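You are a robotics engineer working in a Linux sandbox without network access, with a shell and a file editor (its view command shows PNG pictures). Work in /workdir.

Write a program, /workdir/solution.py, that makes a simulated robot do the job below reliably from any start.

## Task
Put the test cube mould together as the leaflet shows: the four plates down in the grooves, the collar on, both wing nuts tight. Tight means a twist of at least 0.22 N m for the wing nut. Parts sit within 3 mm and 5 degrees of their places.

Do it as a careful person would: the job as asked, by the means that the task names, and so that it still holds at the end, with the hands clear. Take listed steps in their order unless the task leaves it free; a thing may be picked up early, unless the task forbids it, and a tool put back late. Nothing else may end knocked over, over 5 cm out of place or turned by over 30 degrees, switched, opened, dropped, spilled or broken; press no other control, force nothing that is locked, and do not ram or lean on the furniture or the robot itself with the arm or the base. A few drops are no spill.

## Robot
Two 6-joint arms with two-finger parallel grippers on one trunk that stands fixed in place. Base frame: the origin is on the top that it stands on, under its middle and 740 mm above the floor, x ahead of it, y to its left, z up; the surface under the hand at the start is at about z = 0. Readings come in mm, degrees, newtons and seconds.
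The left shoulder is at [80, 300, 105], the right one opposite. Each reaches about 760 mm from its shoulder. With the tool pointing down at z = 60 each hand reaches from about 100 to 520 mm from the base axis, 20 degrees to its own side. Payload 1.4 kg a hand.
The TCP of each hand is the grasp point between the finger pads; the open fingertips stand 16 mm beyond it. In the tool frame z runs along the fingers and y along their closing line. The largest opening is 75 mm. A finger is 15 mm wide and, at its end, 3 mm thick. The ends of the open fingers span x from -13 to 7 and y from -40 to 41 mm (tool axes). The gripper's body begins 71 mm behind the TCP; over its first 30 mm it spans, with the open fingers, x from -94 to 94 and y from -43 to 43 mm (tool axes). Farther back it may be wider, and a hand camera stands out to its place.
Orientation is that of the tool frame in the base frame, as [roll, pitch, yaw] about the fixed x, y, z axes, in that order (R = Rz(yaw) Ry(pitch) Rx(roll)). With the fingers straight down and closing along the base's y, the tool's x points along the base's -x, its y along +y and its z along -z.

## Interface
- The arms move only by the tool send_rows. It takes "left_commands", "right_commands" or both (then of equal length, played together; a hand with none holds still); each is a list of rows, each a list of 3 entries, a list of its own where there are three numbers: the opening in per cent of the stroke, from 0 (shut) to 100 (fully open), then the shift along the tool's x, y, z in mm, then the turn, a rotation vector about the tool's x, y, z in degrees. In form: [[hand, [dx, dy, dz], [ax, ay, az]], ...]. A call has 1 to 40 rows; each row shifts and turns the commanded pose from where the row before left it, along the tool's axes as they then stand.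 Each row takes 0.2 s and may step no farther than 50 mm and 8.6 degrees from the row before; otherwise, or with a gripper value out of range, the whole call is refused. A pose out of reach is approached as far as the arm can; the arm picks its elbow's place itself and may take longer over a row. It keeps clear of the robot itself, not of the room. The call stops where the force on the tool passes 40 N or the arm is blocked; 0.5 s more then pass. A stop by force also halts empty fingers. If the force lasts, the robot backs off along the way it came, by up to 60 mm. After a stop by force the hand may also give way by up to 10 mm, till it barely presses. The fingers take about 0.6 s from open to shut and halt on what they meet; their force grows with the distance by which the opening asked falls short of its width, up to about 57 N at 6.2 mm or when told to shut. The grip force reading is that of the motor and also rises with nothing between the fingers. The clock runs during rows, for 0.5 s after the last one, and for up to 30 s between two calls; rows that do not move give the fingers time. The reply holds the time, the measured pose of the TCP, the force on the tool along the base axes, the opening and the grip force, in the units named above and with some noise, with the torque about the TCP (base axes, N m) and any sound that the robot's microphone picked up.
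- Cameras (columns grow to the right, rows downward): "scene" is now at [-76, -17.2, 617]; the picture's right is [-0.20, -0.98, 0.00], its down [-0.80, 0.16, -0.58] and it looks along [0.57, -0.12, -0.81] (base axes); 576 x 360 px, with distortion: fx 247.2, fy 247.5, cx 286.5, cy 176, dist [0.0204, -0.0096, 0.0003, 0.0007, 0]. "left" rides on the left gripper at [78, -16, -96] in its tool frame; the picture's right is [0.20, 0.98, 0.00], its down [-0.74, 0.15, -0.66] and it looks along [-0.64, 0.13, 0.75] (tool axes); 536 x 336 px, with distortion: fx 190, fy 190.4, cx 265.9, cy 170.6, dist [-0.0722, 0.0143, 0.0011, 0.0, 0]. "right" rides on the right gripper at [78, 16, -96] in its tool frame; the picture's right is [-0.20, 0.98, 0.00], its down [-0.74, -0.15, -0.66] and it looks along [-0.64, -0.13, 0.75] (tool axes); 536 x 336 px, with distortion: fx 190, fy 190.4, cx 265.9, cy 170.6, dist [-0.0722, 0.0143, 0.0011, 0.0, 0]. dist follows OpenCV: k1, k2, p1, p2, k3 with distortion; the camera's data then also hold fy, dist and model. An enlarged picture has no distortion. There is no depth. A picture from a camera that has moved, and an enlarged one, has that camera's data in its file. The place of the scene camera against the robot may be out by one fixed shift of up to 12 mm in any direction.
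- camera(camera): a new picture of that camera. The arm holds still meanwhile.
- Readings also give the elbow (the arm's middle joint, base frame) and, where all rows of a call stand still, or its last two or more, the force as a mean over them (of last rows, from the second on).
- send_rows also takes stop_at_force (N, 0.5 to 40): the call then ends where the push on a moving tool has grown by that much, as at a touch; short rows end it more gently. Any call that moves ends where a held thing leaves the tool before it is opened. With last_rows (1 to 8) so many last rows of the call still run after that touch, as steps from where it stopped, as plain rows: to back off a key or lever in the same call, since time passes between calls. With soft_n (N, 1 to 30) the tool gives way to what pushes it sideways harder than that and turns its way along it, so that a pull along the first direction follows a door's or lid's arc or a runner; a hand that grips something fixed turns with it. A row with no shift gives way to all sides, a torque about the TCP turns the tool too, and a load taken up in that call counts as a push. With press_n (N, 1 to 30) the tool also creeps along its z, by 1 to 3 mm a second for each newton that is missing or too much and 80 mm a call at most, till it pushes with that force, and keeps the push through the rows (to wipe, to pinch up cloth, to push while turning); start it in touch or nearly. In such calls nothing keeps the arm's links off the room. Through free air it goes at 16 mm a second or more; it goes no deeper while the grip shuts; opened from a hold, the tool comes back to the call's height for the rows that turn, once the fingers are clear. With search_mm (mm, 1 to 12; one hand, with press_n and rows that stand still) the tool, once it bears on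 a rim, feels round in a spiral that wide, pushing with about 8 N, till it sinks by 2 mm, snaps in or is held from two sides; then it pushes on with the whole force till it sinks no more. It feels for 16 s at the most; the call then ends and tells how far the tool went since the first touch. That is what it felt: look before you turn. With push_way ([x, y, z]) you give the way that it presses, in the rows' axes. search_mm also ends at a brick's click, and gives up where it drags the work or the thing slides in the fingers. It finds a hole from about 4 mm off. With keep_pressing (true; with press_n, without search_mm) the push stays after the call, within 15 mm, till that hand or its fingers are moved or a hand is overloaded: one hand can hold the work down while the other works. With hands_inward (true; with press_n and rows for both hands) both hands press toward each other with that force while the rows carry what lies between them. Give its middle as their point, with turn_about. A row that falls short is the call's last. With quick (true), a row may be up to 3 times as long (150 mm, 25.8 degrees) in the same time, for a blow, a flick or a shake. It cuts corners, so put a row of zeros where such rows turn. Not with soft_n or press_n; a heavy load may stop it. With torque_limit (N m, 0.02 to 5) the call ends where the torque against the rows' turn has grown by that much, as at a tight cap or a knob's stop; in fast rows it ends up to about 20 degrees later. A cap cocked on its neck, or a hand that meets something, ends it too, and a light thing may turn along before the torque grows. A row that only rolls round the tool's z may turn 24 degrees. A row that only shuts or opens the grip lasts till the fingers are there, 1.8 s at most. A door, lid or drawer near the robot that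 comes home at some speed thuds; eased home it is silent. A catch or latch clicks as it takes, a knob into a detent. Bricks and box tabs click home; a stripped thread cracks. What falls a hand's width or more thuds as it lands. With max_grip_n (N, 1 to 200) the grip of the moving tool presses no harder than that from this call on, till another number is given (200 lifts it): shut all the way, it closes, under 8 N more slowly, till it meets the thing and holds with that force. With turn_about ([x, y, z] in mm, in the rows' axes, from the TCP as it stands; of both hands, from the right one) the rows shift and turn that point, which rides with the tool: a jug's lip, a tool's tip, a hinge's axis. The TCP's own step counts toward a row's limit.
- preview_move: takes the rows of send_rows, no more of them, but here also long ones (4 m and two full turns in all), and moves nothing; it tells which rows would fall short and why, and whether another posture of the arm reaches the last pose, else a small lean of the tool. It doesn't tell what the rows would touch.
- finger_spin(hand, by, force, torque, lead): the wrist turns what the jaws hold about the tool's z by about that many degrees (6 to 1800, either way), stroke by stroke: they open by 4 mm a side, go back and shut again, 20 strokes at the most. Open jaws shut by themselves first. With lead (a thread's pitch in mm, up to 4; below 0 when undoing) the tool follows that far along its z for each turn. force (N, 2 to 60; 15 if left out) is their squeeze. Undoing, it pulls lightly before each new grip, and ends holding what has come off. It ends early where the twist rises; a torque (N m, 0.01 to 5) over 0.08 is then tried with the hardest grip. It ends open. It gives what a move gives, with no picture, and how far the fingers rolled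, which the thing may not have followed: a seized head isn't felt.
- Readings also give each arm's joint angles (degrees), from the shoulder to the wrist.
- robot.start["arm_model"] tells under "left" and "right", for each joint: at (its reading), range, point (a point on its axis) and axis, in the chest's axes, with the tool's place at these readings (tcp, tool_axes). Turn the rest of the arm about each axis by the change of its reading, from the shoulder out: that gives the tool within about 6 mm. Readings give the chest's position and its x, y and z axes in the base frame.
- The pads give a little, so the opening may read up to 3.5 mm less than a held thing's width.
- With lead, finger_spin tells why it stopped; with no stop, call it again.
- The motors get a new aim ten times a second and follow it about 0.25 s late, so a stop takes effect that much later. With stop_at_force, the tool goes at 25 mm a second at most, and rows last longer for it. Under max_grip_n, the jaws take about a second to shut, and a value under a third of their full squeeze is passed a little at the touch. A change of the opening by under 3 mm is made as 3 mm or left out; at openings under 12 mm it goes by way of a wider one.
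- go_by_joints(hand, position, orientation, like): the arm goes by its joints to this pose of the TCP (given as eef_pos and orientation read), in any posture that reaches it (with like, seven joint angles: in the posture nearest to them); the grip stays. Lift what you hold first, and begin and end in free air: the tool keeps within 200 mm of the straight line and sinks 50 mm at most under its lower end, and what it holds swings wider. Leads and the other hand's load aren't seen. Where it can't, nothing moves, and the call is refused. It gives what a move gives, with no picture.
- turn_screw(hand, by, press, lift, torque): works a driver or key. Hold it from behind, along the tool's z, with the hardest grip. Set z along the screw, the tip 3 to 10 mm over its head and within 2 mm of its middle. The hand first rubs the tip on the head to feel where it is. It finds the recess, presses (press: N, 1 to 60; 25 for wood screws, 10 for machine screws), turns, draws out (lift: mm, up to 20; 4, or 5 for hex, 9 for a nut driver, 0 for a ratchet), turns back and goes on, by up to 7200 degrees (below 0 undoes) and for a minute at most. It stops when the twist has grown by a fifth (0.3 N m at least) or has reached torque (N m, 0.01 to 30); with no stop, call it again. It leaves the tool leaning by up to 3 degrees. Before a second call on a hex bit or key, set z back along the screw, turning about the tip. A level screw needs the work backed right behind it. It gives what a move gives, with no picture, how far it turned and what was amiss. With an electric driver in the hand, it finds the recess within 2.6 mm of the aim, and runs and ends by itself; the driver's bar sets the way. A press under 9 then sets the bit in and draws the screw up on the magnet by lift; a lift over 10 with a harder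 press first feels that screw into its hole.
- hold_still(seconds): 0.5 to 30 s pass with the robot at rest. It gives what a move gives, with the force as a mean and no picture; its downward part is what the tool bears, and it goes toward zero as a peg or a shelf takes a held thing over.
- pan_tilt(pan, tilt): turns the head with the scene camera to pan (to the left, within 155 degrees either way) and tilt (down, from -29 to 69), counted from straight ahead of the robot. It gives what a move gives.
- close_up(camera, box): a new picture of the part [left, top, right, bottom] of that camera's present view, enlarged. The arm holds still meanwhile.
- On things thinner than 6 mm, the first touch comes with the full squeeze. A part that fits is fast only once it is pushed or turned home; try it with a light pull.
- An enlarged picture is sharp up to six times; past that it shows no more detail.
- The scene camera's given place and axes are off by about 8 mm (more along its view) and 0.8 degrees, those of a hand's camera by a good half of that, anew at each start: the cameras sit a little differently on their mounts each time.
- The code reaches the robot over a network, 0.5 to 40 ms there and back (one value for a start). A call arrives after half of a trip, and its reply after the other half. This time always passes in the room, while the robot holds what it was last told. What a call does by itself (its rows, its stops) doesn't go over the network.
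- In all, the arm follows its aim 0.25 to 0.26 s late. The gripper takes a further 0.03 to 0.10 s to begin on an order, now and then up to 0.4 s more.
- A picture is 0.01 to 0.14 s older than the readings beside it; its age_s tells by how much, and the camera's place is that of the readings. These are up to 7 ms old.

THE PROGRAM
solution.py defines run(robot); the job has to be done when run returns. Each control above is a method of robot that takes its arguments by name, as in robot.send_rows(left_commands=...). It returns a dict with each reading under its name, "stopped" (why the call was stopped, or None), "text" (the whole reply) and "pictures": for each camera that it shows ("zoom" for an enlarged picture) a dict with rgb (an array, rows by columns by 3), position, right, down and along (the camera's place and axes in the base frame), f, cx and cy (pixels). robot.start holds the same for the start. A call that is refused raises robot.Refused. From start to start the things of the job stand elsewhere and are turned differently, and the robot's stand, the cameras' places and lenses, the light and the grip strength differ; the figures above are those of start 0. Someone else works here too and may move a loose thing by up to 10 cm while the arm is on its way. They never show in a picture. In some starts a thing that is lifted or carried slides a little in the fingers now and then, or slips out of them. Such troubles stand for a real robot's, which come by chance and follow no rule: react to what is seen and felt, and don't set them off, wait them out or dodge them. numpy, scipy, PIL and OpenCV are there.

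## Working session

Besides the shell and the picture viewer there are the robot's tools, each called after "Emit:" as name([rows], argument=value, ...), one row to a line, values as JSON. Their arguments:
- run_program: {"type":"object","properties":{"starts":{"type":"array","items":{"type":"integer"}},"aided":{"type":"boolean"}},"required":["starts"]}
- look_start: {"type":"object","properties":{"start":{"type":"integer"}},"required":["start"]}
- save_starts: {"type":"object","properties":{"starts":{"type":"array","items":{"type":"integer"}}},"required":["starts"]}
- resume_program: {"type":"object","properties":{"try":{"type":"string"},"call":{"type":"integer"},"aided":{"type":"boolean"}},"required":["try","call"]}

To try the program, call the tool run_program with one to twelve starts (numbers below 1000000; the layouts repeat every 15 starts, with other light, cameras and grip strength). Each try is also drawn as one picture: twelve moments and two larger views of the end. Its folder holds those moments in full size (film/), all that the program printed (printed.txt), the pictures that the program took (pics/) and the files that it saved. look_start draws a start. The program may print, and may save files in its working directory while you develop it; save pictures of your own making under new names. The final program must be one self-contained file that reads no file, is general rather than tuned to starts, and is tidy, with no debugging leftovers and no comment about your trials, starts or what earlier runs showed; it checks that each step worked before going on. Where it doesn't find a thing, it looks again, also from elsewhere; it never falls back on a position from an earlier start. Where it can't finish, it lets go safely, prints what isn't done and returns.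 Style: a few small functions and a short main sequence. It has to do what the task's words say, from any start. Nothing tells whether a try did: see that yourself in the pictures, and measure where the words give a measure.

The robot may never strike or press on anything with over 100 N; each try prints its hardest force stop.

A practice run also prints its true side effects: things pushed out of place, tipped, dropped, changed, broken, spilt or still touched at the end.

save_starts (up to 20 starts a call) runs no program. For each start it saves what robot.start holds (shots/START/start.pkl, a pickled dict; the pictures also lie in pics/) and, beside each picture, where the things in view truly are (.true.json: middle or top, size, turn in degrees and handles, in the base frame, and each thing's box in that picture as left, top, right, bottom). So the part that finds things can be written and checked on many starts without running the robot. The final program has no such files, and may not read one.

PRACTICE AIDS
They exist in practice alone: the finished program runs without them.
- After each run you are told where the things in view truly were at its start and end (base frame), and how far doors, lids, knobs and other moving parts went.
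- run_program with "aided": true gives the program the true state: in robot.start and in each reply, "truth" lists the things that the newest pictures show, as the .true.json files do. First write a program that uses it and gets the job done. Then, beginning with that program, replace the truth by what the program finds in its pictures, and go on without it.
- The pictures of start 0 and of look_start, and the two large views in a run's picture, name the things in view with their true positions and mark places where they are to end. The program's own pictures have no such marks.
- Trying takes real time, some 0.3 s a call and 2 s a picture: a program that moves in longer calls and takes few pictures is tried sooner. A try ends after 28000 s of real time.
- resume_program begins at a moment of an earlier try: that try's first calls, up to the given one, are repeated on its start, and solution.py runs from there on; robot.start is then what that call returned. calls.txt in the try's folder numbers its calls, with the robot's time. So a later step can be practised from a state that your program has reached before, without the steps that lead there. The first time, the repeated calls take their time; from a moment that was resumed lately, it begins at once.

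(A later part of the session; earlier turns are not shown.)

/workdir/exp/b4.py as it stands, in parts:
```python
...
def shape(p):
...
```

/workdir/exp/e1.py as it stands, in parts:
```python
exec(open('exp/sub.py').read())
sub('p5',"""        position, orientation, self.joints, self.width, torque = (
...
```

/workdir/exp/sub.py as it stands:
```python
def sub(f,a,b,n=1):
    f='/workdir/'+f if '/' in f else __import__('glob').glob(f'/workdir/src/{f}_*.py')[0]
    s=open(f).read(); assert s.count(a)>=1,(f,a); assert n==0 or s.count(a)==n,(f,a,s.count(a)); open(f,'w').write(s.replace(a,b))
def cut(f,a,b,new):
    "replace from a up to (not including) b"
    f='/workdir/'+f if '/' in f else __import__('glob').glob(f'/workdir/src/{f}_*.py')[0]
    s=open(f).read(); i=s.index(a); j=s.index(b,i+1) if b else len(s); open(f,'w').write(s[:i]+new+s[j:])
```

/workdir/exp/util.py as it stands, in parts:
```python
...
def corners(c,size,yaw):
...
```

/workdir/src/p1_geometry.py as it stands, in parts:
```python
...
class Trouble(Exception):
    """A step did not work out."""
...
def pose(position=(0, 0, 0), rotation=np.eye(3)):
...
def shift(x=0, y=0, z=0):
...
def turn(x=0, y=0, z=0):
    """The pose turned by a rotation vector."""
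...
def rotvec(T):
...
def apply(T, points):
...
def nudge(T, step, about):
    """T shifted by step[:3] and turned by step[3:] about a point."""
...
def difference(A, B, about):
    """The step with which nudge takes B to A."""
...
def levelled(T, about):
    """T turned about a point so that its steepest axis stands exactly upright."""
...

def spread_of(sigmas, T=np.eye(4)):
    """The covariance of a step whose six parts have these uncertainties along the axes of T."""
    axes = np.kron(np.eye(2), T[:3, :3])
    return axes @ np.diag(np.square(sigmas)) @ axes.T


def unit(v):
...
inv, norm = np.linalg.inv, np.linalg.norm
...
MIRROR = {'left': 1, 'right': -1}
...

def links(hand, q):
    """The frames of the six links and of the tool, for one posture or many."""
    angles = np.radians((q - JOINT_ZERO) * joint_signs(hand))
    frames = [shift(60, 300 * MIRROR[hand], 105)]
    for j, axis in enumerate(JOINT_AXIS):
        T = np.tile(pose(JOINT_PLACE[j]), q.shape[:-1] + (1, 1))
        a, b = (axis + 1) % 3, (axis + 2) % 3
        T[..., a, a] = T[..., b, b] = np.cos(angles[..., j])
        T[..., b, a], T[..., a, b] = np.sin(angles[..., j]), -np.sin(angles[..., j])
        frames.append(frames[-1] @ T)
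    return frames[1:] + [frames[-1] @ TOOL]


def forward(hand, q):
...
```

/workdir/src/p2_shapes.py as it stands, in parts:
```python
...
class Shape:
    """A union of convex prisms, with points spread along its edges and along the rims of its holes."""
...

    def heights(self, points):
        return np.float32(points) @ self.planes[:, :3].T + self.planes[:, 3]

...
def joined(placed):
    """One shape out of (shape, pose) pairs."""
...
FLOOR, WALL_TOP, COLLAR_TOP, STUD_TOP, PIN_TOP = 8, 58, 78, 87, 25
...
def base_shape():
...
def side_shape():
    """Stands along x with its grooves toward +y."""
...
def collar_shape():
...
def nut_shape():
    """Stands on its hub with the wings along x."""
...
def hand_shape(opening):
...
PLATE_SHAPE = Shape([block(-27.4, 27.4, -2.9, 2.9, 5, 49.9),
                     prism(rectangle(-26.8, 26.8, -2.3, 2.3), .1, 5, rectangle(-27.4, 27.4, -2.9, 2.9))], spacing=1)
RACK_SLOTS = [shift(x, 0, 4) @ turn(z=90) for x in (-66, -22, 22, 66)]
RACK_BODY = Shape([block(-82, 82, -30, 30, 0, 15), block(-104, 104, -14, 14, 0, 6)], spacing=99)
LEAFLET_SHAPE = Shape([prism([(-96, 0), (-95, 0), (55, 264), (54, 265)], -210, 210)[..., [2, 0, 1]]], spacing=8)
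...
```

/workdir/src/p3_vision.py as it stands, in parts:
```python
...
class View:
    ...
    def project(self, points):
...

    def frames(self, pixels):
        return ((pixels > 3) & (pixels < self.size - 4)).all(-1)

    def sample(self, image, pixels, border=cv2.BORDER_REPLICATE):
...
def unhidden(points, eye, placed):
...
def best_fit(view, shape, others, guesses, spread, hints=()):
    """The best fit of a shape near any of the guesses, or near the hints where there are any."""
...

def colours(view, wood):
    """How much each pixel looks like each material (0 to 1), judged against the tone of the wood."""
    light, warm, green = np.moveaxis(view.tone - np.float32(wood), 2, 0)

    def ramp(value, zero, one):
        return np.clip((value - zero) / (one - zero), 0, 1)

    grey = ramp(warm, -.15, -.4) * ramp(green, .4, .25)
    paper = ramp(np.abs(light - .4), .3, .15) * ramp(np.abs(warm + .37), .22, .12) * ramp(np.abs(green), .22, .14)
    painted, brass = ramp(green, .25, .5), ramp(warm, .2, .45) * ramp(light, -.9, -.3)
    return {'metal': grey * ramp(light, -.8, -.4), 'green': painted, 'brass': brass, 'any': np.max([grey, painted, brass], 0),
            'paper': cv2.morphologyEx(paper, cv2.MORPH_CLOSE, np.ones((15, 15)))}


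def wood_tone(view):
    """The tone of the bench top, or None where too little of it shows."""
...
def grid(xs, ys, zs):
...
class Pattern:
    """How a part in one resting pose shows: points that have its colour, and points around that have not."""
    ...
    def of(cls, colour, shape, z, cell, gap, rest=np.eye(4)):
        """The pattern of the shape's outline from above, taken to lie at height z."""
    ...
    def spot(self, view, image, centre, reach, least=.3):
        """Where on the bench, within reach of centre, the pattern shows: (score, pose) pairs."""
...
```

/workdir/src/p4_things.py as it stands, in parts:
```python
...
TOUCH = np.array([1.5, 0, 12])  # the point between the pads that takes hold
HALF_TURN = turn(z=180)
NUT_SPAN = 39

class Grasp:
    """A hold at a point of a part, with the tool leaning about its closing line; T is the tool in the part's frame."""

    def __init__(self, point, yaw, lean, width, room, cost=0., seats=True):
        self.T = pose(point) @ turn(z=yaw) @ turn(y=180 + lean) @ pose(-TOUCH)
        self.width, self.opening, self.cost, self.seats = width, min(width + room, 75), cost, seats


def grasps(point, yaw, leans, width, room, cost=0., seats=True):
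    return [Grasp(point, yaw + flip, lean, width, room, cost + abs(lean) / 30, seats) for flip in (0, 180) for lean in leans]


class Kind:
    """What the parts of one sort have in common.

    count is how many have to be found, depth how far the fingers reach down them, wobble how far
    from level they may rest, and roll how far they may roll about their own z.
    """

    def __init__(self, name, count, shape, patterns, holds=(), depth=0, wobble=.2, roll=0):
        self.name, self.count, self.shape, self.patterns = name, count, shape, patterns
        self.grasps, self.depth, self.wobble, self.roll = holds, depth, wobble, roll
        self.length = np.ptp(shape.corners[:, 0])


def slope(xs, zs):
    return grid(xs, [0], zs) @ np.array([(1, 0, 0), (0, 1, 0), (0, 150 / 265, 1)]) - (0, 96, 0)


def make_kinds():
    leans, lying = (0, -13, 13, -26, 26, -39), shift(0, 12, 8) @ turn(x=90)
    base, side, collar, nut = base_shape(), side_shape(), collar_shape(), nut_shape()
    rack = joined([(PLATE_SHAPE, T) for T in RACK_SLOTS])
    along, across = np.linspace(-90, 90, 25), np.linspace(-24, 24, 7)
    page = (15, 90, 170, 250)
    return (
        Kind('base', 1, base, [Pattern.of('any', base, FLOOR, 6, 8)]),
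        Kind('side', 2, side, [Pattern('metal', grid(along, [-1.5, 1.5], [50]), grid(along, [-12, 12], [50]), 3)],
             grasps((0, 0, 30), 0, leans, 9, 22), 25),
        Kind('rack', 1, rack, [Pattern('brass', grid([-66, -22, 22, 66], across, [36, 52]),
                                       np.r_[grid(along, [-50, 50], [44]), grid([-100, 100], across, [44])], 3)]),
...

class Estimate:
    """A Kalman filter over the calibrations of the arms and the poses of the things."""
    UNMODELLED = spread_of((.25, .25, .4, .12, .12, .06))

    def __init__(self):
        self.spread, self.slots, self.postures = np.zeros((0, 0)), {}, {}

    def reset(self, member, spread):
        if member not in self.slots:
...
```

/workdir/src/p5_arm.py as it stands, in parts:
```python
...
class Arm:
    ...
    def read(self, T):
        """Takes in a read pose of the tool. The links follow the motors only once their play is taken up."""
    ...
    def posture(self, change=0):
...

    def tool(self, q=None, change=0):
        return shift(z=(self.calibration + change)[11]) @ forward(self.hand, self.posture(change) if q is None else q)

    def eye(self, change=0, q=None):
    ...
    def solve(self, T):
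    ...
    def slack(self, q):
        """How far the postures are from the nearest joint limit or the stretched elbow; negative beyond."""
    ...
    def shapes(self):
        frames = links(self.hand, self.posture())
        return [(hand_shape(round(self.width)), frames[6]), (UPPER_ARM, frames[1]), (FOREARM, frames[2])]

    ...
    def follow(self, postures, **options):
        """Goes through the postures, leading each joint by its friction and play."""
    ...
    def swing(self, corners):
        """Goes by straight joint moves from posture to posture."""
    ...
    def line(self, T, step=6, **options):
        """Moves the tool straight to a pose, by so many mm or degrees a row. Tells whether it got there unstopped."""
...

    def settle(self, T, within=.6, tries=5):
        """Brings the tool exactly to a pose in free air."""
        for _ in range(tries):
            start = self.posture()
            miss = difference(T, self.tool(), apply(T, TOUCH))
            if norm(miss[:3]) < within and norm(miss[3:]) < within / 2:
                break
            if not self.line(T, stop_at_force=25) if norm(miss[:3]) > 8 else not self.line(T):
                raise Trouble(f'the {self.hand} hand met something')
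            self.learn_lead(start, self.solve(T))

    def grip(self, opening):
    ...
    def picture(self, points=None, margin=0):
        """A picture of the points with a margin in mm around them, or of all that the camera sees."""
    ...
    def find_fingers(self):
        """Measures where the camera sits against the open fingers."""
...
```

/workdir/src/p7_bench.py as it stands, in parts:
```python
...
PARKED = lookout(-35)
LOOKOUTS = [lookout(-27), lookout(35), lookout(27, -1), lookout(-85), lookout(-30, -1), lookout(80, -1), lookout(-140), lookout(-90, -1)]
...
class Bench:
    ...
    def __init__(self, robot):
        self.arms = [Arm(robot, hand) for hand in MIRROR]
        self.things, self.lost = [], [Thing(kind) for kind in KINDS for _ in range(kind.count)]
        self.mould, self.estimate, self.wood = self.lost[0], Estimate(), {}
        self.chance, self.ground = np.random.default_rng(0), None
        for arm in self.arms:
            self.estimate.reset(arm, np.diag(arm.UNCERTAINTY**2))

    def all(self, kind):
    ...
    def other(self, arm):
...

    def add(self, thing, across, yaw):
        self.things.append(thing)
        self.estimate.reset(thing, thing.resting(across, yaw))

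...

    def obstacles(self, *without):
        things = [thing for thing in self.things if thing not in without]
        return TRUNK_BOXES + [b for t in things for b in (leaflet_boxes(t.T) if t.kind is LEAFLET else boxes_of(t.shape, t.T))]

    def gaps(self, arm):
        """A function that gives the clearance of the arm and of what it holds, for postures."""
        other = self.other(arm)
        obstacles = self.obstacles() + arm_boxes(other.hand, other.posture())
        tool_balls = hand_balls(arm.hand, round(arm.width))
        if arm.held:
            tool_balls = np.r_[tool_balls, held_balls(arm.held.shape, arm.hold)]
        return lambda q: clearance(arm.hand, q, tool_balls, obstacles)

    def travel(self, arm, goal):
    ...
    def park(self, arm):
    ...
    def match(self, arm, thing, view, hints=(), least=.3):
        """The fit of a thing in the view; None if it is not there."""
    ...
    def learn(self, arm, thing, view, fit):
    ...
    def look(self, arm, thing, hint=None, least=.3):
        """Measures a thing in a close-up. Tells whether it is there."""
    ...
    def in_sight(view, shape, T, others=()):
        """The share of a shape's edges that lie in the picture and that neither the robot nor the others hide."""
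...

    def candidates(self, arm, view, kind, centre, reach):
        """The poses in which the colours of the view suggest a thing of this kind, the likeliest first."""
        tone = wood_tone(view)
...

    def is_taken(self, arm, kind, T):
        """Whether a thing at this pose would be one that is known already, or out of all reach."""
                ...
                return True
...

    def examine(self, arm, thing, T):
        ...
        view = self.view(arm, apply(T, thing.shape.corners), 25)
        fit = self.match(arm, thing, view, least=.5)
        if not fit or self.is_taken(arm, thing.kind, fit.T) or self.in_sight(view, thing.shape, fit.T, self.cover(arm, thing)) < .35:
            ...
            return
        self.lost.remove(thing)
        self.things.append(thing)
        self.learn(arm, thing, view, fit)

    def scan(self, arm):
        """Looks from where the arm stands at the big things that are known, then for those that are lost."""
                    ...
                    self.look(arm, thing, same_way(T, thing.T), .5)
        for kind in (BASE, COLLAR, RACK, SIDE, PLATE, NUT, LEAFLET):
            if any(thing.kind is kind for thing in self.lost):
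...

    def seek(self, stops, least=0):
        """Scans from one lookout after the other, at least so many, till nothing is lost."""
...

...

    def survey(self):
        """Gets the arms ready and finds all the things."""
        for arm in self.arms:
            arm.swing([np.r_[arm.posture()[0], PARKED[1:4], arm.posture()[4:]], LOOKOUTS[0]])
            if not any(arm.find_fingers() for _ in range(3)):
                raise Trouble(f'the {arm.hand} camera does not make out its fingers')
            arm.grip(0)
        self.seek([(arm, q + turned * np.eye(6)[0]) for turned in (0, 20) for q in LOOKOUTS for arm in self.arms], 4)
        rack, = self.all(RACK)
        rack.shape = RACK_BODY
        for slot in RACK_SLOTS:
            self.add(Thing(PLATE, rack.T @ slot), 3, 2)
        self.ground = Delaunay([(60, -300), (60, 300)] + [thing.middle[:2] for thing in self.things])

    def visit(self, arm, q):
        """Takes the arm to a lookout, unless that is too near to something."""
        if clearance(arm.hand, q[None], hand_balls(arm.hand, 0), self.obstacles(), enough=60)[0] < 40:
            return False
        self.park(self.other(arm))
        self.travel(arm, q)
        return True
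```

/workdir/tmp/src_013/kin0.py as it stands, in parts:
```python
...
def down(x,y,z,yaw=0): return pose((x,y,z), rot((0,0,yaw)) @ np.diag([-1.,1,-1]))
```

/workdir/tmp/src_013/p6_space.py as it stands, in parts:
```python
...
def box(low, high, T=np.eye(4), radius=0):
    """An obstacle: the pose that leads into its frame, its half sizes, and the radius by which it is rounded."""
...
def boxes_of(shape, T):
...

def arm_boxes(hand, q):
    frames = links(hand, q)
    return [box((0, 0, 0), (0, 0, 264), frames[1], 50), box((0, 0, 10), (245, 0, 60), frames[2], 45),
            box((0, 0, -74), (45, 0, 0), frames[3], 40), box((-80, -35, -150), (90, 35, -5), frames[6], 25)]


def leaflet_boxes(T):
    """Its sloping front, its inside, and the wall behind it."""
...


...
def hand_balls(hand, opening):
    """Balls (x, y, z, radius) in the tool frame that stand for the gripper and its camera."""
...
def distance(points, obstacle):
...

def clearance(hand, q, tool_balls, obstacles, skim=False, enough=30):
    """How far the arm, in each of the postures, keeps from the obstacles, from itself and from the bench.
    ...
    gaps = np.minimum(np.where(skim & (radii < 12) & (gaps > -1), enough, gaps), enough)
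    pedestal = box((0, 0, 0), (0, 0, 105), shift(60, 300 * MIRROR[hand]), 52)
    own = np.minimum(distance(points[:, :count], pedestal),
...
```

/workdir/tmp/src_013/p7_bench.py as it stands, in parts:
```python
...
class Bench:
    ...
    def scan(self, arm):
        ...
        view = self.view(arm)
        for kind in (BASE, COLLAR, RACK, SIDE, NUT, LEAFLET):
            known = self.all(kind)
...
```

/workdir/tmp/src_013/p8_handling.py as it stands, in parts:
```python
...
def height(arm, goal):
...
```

```bash
cd /workdir && cp -r src src_025 && python3 - <<'E'
exec(open('exp/sub.py').read())
# ---------- p1
sub('p1','''def spread_of(''','''def drawn_back(T, by):
    """One tool pose or many, moved upward by so much, but not along the line on which the fingers close."""
    closing, T = T[..., :3, 1], T.copy()
    T[..., :3, 3] += np.asarray(by)[..., None] * unit((0, 0, 1) - closing * closing[..., 2:])
    return T


def poses(positions, rotations):
    T = np.tile(np.eye(4), (len(rotations), 1, 1))
    T[:, :3, :3], T[:, :3, 3] = rotations.as_matrix(), positions
    return T


def spread_of(''')
# ---------- p2
sub('p2','''    def heights(self, points):''','''    def sample(self, count):
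        return self.points[::len(self.points) // count + 1]

    def lowest(self, T):
        return apply(T, self.corners)[..., 2].min(-1)

    def heights(self, points):''')
# ---------- p4
cut('p4','class Grasp:','class Estimate:','''class Grasp:
    """A hold on a part: the fingers come down the z of a frame and close along its y, leaning about that line.

    T is the tool's pose in the part's frame; seats tells whether the part can be put in its place so.
    """

    def __init__(self, frame, lean, width, room, cost, seats):
        self.T = frame @ turn(y=180 + lean) @ pose(-TOUCH)
        self.width, self.opening, self.cost, self.seats = width, min(width + room, 75), cost + abs(lean) / 30, seats


def grasps(frame, leans, width, room, cost=0., seats=False, thin=False):
    """Grasps both ways round. On a thin part a leaning hand keeps its lowest corner at the same depth."""
    return [Grasp(frame @ shift(z=thin * abs(lean) / 12) @ way, lean, width, room, cost, seats)
            for way in (np.eye(4), HALF_TURN) for lean in leans]


LEANS = (0, -13, 13, -26, 26, -39)
WING_TIPS, HUB = shift(z=17) @ turn(z=90), shift(z=9)


def side_grasps():
    """By its faces from the top, and for one that has fallen over, across its height."""
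    across = [shift(x, 0, 25) @ turn(x=roll) @ shift(z=1.5) for x in (-22, 22) for roll in (-90, 90)]
    return grasps(shift(z=29), LEANS, 9, 22, 0, True) + [g for T in across for g in grasps(T, (0, -21, 21), 50, 14, 1, thin=True)]


def plate_grasps():
    """By its faces from the top, and for one that has fallen, by its faces or edges from all round."""
    found, middle = grasps(shift(z=36), LEANS, 6, 18, 0, True), shift(z=25)
    for angle in (-90, 90, 180):
        found += grasps(middle @ turn(y=angle) @ shift(z=13), (0, -26, 26), 6, 16, 1)
    for width, T in ((55, middle @ turn(z=90)), (50, middle @ turn(x=90) @ turn(y=90))):
        for angle in (0, 180):
            found += grasps(T @ turn(y=angle) @ shift(z=15), (0, -26, 26), width, 11, 2)
            found += grasps(T @ turn(y=angle + 90) @ shift(z=2), (0, -21, 21, -42, 42), width, 11, 1, thin=True)
    return found


class Kind:
    """What the parts of one sort have in common.

    count is how many have to be found, depth how far the fingers reach down them, wobble how far
    from level they may seem to rest, and rests the poses in which they may be set down.
    """

    def __init__(self, name, count, colour, shape, pattern, holds=(), depth=0, wobble=.2, rests=(np.eye(4),)):
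        self.name, self.count, self.colour, self.shape, self.pattern = name, count, colour, shape, pattern
        self.grasps, self.depth, self.wobble, self.rests = holds, depth, wobble, np.array(rests)
        self.length = np.ptp(shape.corners[:, 0])


def slope(xs, zs):
    return grid(xs, [0], zs) @ np.array([(1, 0, 0), (0, 1, 0), (0, 150 / 265, 1)]) - (0, 96, 0)


def make_kinds():
    base, side, collar, nut = base_shape(), side_shape(), collar_shape(), nut_shape()
    along, across, page = np.linspace(-90, 90, 25), np.linspace(-24, 24, 7), (15, 90, 170, 250)
    return (
        Kind('base', 1, 'dark', base, Pattern.of('any', base, FLOOR, 6, 8)),
        Kind('side', 2, 'metal', side, Pattern('metal', grid(along, [-1.5, 1.5], [50]), grid(along, [-12, 12], [50]), 3), side_grasps(), 25),
        Kind('rack', 1, 'metal', joined([(PLATE_SHAPE, T) for T in RACK_SLOTS]), Pattern(
            'brass', grid([-66, -22, 22, 66], across, [36, 52]), np.r_[grid(along, [-50, 50], [44]), grid([-100, 100], across, [44])], 3)),
        Kind('plate', 0, 'brass', PLATE_SHAPE, None, plate_grasps(), 19, .6),
        Kind('collar', 1, 'green', collar, Pattern.of('green', collar, 18, 4, 8),
             grasps(shift(z=8), LEANS, 68, 7, 0, True) + [g for y in (-29.5, 29.5) for g in grasps(shift(0, y, 8), LEANS, 9, 22, 2)], 17),
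        Kind('nut', 2, 'metal', nut, Pattern.of('metal', nut, 8, 2.5, 5, shift(0, 12, 8) @ turn(x=90)),
             grasps(WING_TIPS, range(-130, 131, 13), NUT_SPAN, 13, 0, True) + grasps(HUB, LEANS, 16, 16, 1, True), 14, 2,
             [turn(x=tilt) for tilt in (0, 16, 28, 28, 90)]),
        Kind('leaflet', 1, 'paper', LEAFLET_SHAPE, Pattern('paper', slope(np.linspace(-195, 195, 14), page), np.r_[
            slope(np.linspace(-195, 195, 10), (-30, 290)), slope((-235, 235), page)], 10)))


BASE, SIDE, RACK, PLATE, COLLAR, NUT, LEAFLET = KINDS = make_kinds()


class Thing:
    def __init__(self, kind, T=np.eye(4)):
        self.kind, self.shape, self.T = kind, kind.shape, T
        self.sure, self.evidence = True, 0  # whether it is known which way round it stands, and how surely
        self.tries = np.zeros(2 * len(kind.grasps))  # for each arm and grasp
        self.place, self.stalls = None, 0  # for a nut on its stud: its pose against the mould, and how often running it stalled

    @property
    def middle(self):
        return apply(self.T, self.shape.middle)

    @property
    def level(self):
        """Its pose without a tilt that is small enough to be an error; for a nut that has rolled a little, with level wings."""
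        T, x = levelled(self.T, self.middle), self.T[:3, 0]
        if self.kind is NUT and abs(x[2]) < .5:
            return nudge(self.T, np.r_[0, 0, 0, np.degrees(np.cross(x, unit(x * (1, 1, 0))))], self.middle)
        return T if norm(rotvec(inv(T) @ self.T)) < 3.5 else self.T

    def adjust(self, step):
        self.T = nudge(self.T, step, self.middle)

    def resting(self, across, yaw):
        """The covariance of its pose where it rests on something."""
        wobble = self.kind.wobble
        return spread_of((across, across, .3 + wobble / 4, wobble, wobble, yaw)) + spread_of((0, 0, 0, 0, 0, 6 * (self.kind is NUT)), self.T)


''')
# ---------- p5
sub('p5','''    def tool(self, q=None, change=0):
        return shift(z=(self.calibration + change)[11]) @ forward(self.hand, self.posture(change) if q is None else q)
''','''    def frames(self, q=None, change=0):
        return links(self.hand, self.posture(change) if q is None else q, (self.calibration + change)[11])

    def tool(self, q=None, change=0):
        return self.frames(q, change)[-1]
''')
sub('p1','def links(hand, q):','def links(hand, q, height=0):')
sub('p1',"frames = [shift(60, 300 * MIRROR[hand], 105)]","frames = [shift(60, 300 * MIRROR[hand], 105 + height)]")
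sub('p5',"frames = links(self.hand, self.posture())","frames = self.frames()")
sub('p5','''    def settle(self''','''    def withdraw(self, T):
        """Moves the tool toward a pose, as nearly as the joints allow."""
        start = self.tool()
        postures = self.solve(np.array([pose(share * (T - start)[:3, 3]) @ start for share in np.linspace(0, 1, 7)]))
        self.follow(postures[~np.isnan(postures).any(1)])

    def miss(self, T):
        return difference(T, self.tool(), apply(T, TOUCH))

    def settle(self''')
sub('p5','''            start = self.posture()
            miss = difference(T, self.tool(), apply(T, TOUCH))
''','''            start, miss = self.posture(), self.miss(T)
''')
# ---------- p6
cut('p6','def arm_boxes(','def leaflet_boxes','''def arm_boxes(arm):
    frames = arm.frames()
    hand = boxes_of(hand_shape(round(arm.width)), frames[6]) + [box(b[:3], b[:3], frames[6], b[3]) for b in hand_balls(arm.hand, 0)[:5]]
    return hand + [box((0, 0, 0), (0, 0, 264), frames[1], 50), box((0, 0, 10), (245, 0, 60), frames[2], 45), box((0, 0, -74), (45, 0, 0), frames[3], 40)]


''')
sub('p6','def clearance(hand, q,','def clearance(arm, q,')
sub('p6','''    frames = links(hand, q)
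    groups''','''    frames = arm.frames(q)
    groups''')
sub('p6','shift(60, 300 * MIRROR[hand]), 52)','shift(60, 300 * MIRROR[arm.hand]), 52)')
E
grep -n "clearance(\|\.patterns\|\.failures\|\.roll" src/p*.py
```

```text
src/p2_shapes.py:36:            lo2, hi2, middle = np.roll(lo, -1, 0), np.roll(hi, -1, 0), (lo + hi).mean(0) / 2
src/p2_shapes.py:42:            edges += [(lo, lo2, walls, n[-2]), (hi, hi2, walls, n[-1]), (lo, hi, walls, np.roll(walls, 1, 0))]
src/p2_shapes.py:44:            up = unit(np.cross(rim, np.roll(rim, -1, 0)).sum(0))
src/p2_shapes.py:45:            edges.append((rim, np.roll(rim, -1, 0), up, up))
src/p6_space.py:59:def clearance(arm, q, tool_balls, obstacles, skim=False, enough=30):
src/p7_bench.py:64:        return lambda q: clearance(arm.hand, q, tool_balls, obstacles)
src/p7_bench.py:127:        found = [f for p in kind.patterns for f in p.spot(view, images[p.colour], centre, reach)]
src/p7_bench.py:203:        if clearance(arm.hand, q[None], hand_balls(arm.hand, 0), self.obstacles(), enough=60)[0] < 40:
src/p8_handling.py:14:        gaps = clearance(arm.hand, np.r_[low[good], high[good]], hand_balls(arm.hand, opening), obstacles, True, 15).reshape(2, -1).min(0)
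src/p8_handling.py:29:    rests = [pattern.rest for pattern in thing.kind.patterns]
src/p8_handling.py:42:    take = hold_costs(bench, thing, thing.level[None])[:, 0] + 2 * thing.failures
src/p8_handling.py:120:    roll = spread_of((0, 0, 0, 0, 0, kind.roll), tool @ arm.hold)
src/p9_task.py:28:        thing.failures[bench.arms.index(arm) * len(thing.kind.grasps) + thing.kind.grasps.index(grasp)] += 1
```

```bash
cd /workdir && python3 - <<'E'
exec(open('exp/sub.py').read())
# ---------- p3
sub('p3','''    def frames(self, pixels):''','''    def beneath(self, pixel, z):
        """The point at height z, or the points at these heights, that a pixel shows."""
        ray = self.T[:3, :3] @ np.r_[(pixel - self.centre) / self.f, 1]
        return self.T[:3, 3] + np.multiply.outer((z - self.T[2, 3]) / min(ray[2], -.01), ray)

    def frames(self, pixels):''')
open('src/p3_vision.py','a').write('')
sub('p3','''def colours(view, wood):''','''def tumbled(view, shape, patch, hidden, floors):
    """Poses in which the shape, lying anyhow on one of the floors, would fill a patch of the picture.

    hidden marks the pixels where something else may stand before it.
    """
    chance, count, points = np.random.default_rng(0), 6000, shape.sample(90) - shape.middle
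    centre, rim = np.argwhere(patch).mean(0)[::-1], np.argwhere(patch > cv2.erode(patch, None))[:, ::-1]
    scale, size = view.f / norm(view.beneath(centre, 20) - view.T[:3, 3]), np.ptp(points[:, 0])
    outside = np.minimum(cv2.distanceTransform(1 - patch, cv2.DIST_L2, 3) / scale, np.float32(np.where(hidden, 3, 10)))

    def placed(turns, offsets, floors):
        turned = points @ Rotation.from_rotvec(-turns, degrees=True).as_matrix()
        middles = view.beneath(centre, floors - turned[..., 2].min(1)) + offsets
        pixels = np.float32(view.project(turned + middles[:, None]))
        bare = [np.square(pixels - np.float32(pixel)).sum(2).min(1) for pixel in rim[::len(rim) // 40 + 1]]
        return middles, view.sample(outside, pixels).mean(1) + np.minimum(np.sqrt(bare) / scale, 10).mean(0)

    def shaken(turns, offsets, tilt, by):
        twists = Rotation.from_rotvec(chance.normal(size=turns.shape) * tilt, degrees=True)
        return (twists * Rotation.from_rotvec(turns, degrees=True)).as_rotvec(degrees=True), offsets + chance.normal(size=turns.shape) * (by, by, 0)

    square = Rotation.from_euler('z', chance.uniform(0, 7, (count, 1))) * Rotation.create_group('O')[chance.integers(24, size=count)]
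    turns, offsets = shaken(square.as_rotvec(degrees=True), np.zeros((count, 3)), 40 * chance.random((count, 1))**2, size / 15)
    floors = chance.choice(floors, count)
    best = np.argsort(placed(turns, offsets, floors)[1])[:200]
    turns, offsets, floors = turns[best], offsets[best], floors[best]
    for by in np.geomspace(1, .2, 25):
        trial = shaken(turns, offsets, 8 * by, size / 20 * by)
        better = placed(*trial, floors)[1] < placed(turns, offsets, floors)[1]
        turns[better], offsets[better] = trial[0][better], trial[1][better]
    middles, misfits = placed(turns, offsets, floors)
    found = []
    for T in (poses(middles, Rotation.from_rotvec(turns, degrees=True)) @ pose(-shape.middle))[np.argsort(misfits)]:
        if all(np.abs(T[:3, :3].T @ other[:3, :3]).diagonal().min() < .97 or abs(T[2, 3] - other[2, 3]) > 60 for other in found):
            found.append(T)
    return found[:10]


def colours(view, wood):''')
# ---------- p7
sub('p7','''        self.chance, self.ground = np.random.default_rng(0), None
''','''        self.chance, self.ground = np.random.default_rng(0), None
        self.built = [('metal', POSTS, np.eye(4))]  # the colour, shape and seat of all that stands on the base
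''')
sub('p7',"arm_boxes(other.hand, other.posture())","arm_boxes(other)")
sub('p7','''        other = self.other(arm)
        obstacles = self.obstacles() + arm_boxes(other)
''','''        obstacles = self.obstacles() + arm_boxes(self.other(arm))
''')
sub('p7','''        return lambda q: clearance(arm.hand, q, tool_balls, obstacles)
''','''        if arm.held and arm.held.kind is NUT:  # it is not carried over the open mould
            shaft = box((-82, -25, 0), (82, 25, 2000), self.mould.T)
            return lambda q: np.minimum(clearance(arm, q, tool_balls, obstacles), distance(apply(arm.tool(q), [TOUCH])[:, 0], shaft))
        return lambda q: clearance(arm, q, tool_balls, obstacles)
''')
cut('p7','    def candidates(self','    def is_taken','''    def colours(self, arm, view):
        tone = wood_tone(view)
        self.wood[arm] = self.wood.get(arm, (5, .5, .1)) if tone is None else tone
        return colours(view, self.wood[arm])

    def candidates(self, arm, view, kind, centre, reach):
        """The poses in which the colours of the view suggest a thing of this kind, the likeliest first."""
        found = kind.pattern.spot(view, self.colours(arm, view)[kind.pattern.colour], centre, reach)
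        return [T for _, T in sorted(found, key=lambda f: -f[0]) if self.in_sight(view, kind.shape, T) > .35]

''')
sub('p7','fit = self.match(arm, thing, view, least=.5)','fit = self.match(arm, thing, view, least=.72 if thing.kind is LEAFLET else .5)')
sub('p7','''        self.lost.remove(thing)
        self.things.append(thing)
        self.learn(arm, thing, view, fit)
''','''        self.add(thing, thing.resting(60, 30))
        self.learn(arm, thing, view, fit)
''')
cut('p7','    def add(self','    def obstacles','''    def add(self, thing, spread):
        self.drop(thing)
        self.things.append(thing)
        self.estimate.reset(thing, spread)

    def drop(self, thing):
        self.things, self.lost = ([t for t in group if t is not thing] for group in (self.things, self.lost))

    def lose(self, thing):
        self.drop(thing)
        self.lost.append(thing)
        thing.place = None

''')
sub('p7','(BASE, COLLAR, RACK, SIDE, PLATE, NUT, LEAFLET)','(BASE, COLLAR, RACK, SIDE, NUT, LEAFLET)')
cut('p7','    def seek(self',None,'''    def survey(self):
        """Gets the arms ready and scans from one lookout after the other till all the things are found."""
        for arm in self.arms:
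            arm.swing([np.r_[arm.posture()[0], PARKED[1:4], arm.posture()[4:]], LOOKOUTS[0]])
            if not any(arm.find_fingers() for _ in range(3)):
                raise Trouble(f'the {arm.hand} camera does not make out its fingers')
            arm.grip(0)
        for count, (arm, q) in enumerate((arm, q + turned * np.eye(6)[0]) for turned in (0, 20) for q in LOOKOUTS for arm in self.arms):
            if (self.lost or count < 4) and self.visit(arm, q):
                self.scan(arm)
        self.lost = [thing for thing in self.lost if thing.kind is not LEAFLET]
        if self.lost:
            raise Trouble('not found: ' + ', '.join(thing.kind.name for thing in self.lost))
        rack, = self.all(RACK)
        rack.shape = RACK_BODY
        for plate in (Thing(PLATE, rack.T @ slot) for slot in RACK_SLOTS):
            self.add(plate, plate.resting(3, 2))
        self.ground = Delaunay([(60, -300), (60, 300)] + [thing.middle[:2] for thing in self.things])

    def is_open(self, arm, postures):
        return clearance(arm, postures, hand_balls(arm.hand, 0), self.obstacles(), enough=60) > 40

    def visit(self, arm, q):
        """Takes the arm to a lookout, unless that is too near to something."""
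        if not self.is_open(arm, q[None])[0]:
            return False
        self.park(self.other(arm))
        self.travel(arm, q)
        return True


# ---------------------------------------------------------------- finding a part that has fallen or been moved

def face(bench, points, away, before):
    """Takes an arm to where its camera has a good view of the points, from another side than before. Gives the arm, or None."""
    ways = unit(bench.chance.normal(size=(2000, 3)) * (.4, .4, 0) + (0, 0, 1))
    right = unit(np.cross(ways, bench.chance.normal(size=ways.shape)))
    eyes = poses(points.mean(0) + away * ways, Rotation.from_matrix(np.stack([right, np.cross(right, ways), -ways], -1))) @ turn(x=-20)
    options = []
    for arm in bench.arms:
        tools = eyes @ inv(arm.mount)
        postures = arm.solve(tools)
        for k in np.flatnonzero((arm.slack(postures) > 3) & (tools[:, 2, 3] > points[:, 2].max() + 80))[:40]:
            if bench.is_open(arm, postures[[k]])[0]:
                shows = unhidden(points, eyes[k, :3, 3], bench.cover(arm, None)).mean()
                fresh = min([.5] + [norm(ways[k] - way) for way in before])
                effort = norm(postures[k] - arm.posture()) / 600 + bool(arm.held)
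                options.append((shows + fresh + ways[k, 2] * (2 if not before else .5) - effort, arm, postures[k], ways[k]))
    if options:
        _, arm, q, way = max(options, key=lambda option: option[0])
        before.append(way)
        bench.visit(arm, q)
        return arm


def patches(bench, arm, view, kind):
    """The masks of the patches that have the colour of this kind, and that no known thing accounts for."""
    known = [(t.kind.colour, t.shape, t.T) for t in bench.things] + [(c, shape, bench.mould.T @ seat) for c, shape, seat in bench.built]
    taken = view.blind | view.cover([(shape, T) for colour, shape, T in known if colour in (kind.colour, 'paper')], 3)
    mask = np.uint8((bench.colours(arm, view)[kind.colour] > .4) & ~taken)
    count, labels, stats, centres = cv2.connectedComponentsWithStats(cv2.morphologyEx(mask, cv2.MORPH_CLOSE, np.ones((7, 7))))
    areas = stats[:, 4] * np.square([norm(view.beneath(centre, 20) - view.T[:3, 3]) / view.f for centre in np.nan_to_num(centres)])
    return [(np.uint8(labels == k), view.beneath(centres[k], 20)) for k in range(1, count) if 2 < areas[k] / kind.length < 150]


def inspect(bench, arm, thing, point):
    """The best fit of a lost part to the patch at about this point, in a close-up: a (fit, view) pair, or None."""
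    shape, cover, radius = thing.shape, bench.cover(arm, thing), .7 * thing.kind.length
    view = bench.view(arm, point + grid([-radius, radius], [-radius, radius], [0]))
    near = [patch for patch, at in patches(bench, arm, view, thing.kind) if norm(at - point) < radius * .8]
    if near:
        floors = (0, FLOOR, FLOOR, WALL_TOP, COLLAR_TOP) if norm(point - bench.mould.middle) < 190 else (0,)
        hidden = view.blind | view.cover([(s, bench.mould.T @ seat) for _, s, seat in bench.built] + [c for c in cover if c[0] is not bench.mould.shape])
        spread = spread_of((3, 3, 3, 7, 7, 7)) + 100 * np.outer(*[np.r_[unit(point - view.T[:3, 3]), 0, 0, 0]] * 2)
        fit = best_fit(view, shape, cover, tumbled(view, shape, np.max(near, 0), hidden, floors), spread)
        flips = [fit.T @ pose(shape.middle) @ turn(*axis) @ pose(-shape.middle) for axis in 180 * np.eye(4, 3)]
        return best_fit(view, shape, cover, flips, spread / 4), view


def rummage(bench, arm, thing, place):
    """Looks for a lost part from where the arm stands, and makes sure of it from two other sides."""
    view = bench.view(arm)
    if bench.in_sight(view, bench.mould.shape, bench.mould.T) > .5:
        bench.look(arm, bench.mould, least=.5)
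        view = bench.view(arm)
    points = sorted((at for _, at in patches(bench, arm, view, thing.kind)), key=lambda at: norm(at - place))
    found = [pair for at in points[:4] if norm(at - place) < 500 for pair in [inspect(bench, arm, thing, at)] if pair and pair[0].score > .45]
    if found:
        fit, view = max(found, key=lambda pair: pair[0].score)
        thing.T, thing.sure, thing.evidence = fit.guess, True, 0
        bench.add(thing, spread_of((20, 20, 20, 15, 15, 15)))
        bench.learn(arm, thing, view, fit)
        before = [unit(view.T[:3, 3] - thing.middle)]
        for _ in range(2):
            arm = face(bench, apply(thing.T, thing.shape.sample(60)), 200 + thing.kind.length / 4, before) or arm
            if not bench.look(arm, thing, least=.4):
                return bench.lose(thing)


def hunt(bench, thing):
    """Looks for a lost thing, first around where it was and then from the nearest lookouts."""
    place, before = thing.middle * (1, 1, 0), []
    lookouts = sorted(((arm, q + bench.chance.uniform(-6, 6) * np.eye(6)[0]) for arm in bench.arms for q in LOOKOUTS),
                      key=lambda stop: norm(apply(stop[0].eye(q=stop[1]), (0, -60, 450))[:2] - place[:2]))
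    for k in range(12):
        arm = face(bench, place[None], 280 + 30 * k, before) if k < 4 else bench.visit(*lookouts[k - 4]) and lookouts[k - 4][0]
        if arm and thing is bench.mould:
            bench.scan(arm)
        elif arm:
            rummage(bench, arm, thing, place)
        if thing not in bench.lost:
            return
    raise Trouble(f'the {thing.kind.name} is not found')


''')
sub('p2','''RACK_SLOTS =''','''POSTS = Shape(base_shape().solids[1:], spacing=99)
RACK_SLOTS =''')
E
```

```text
(no output)
```

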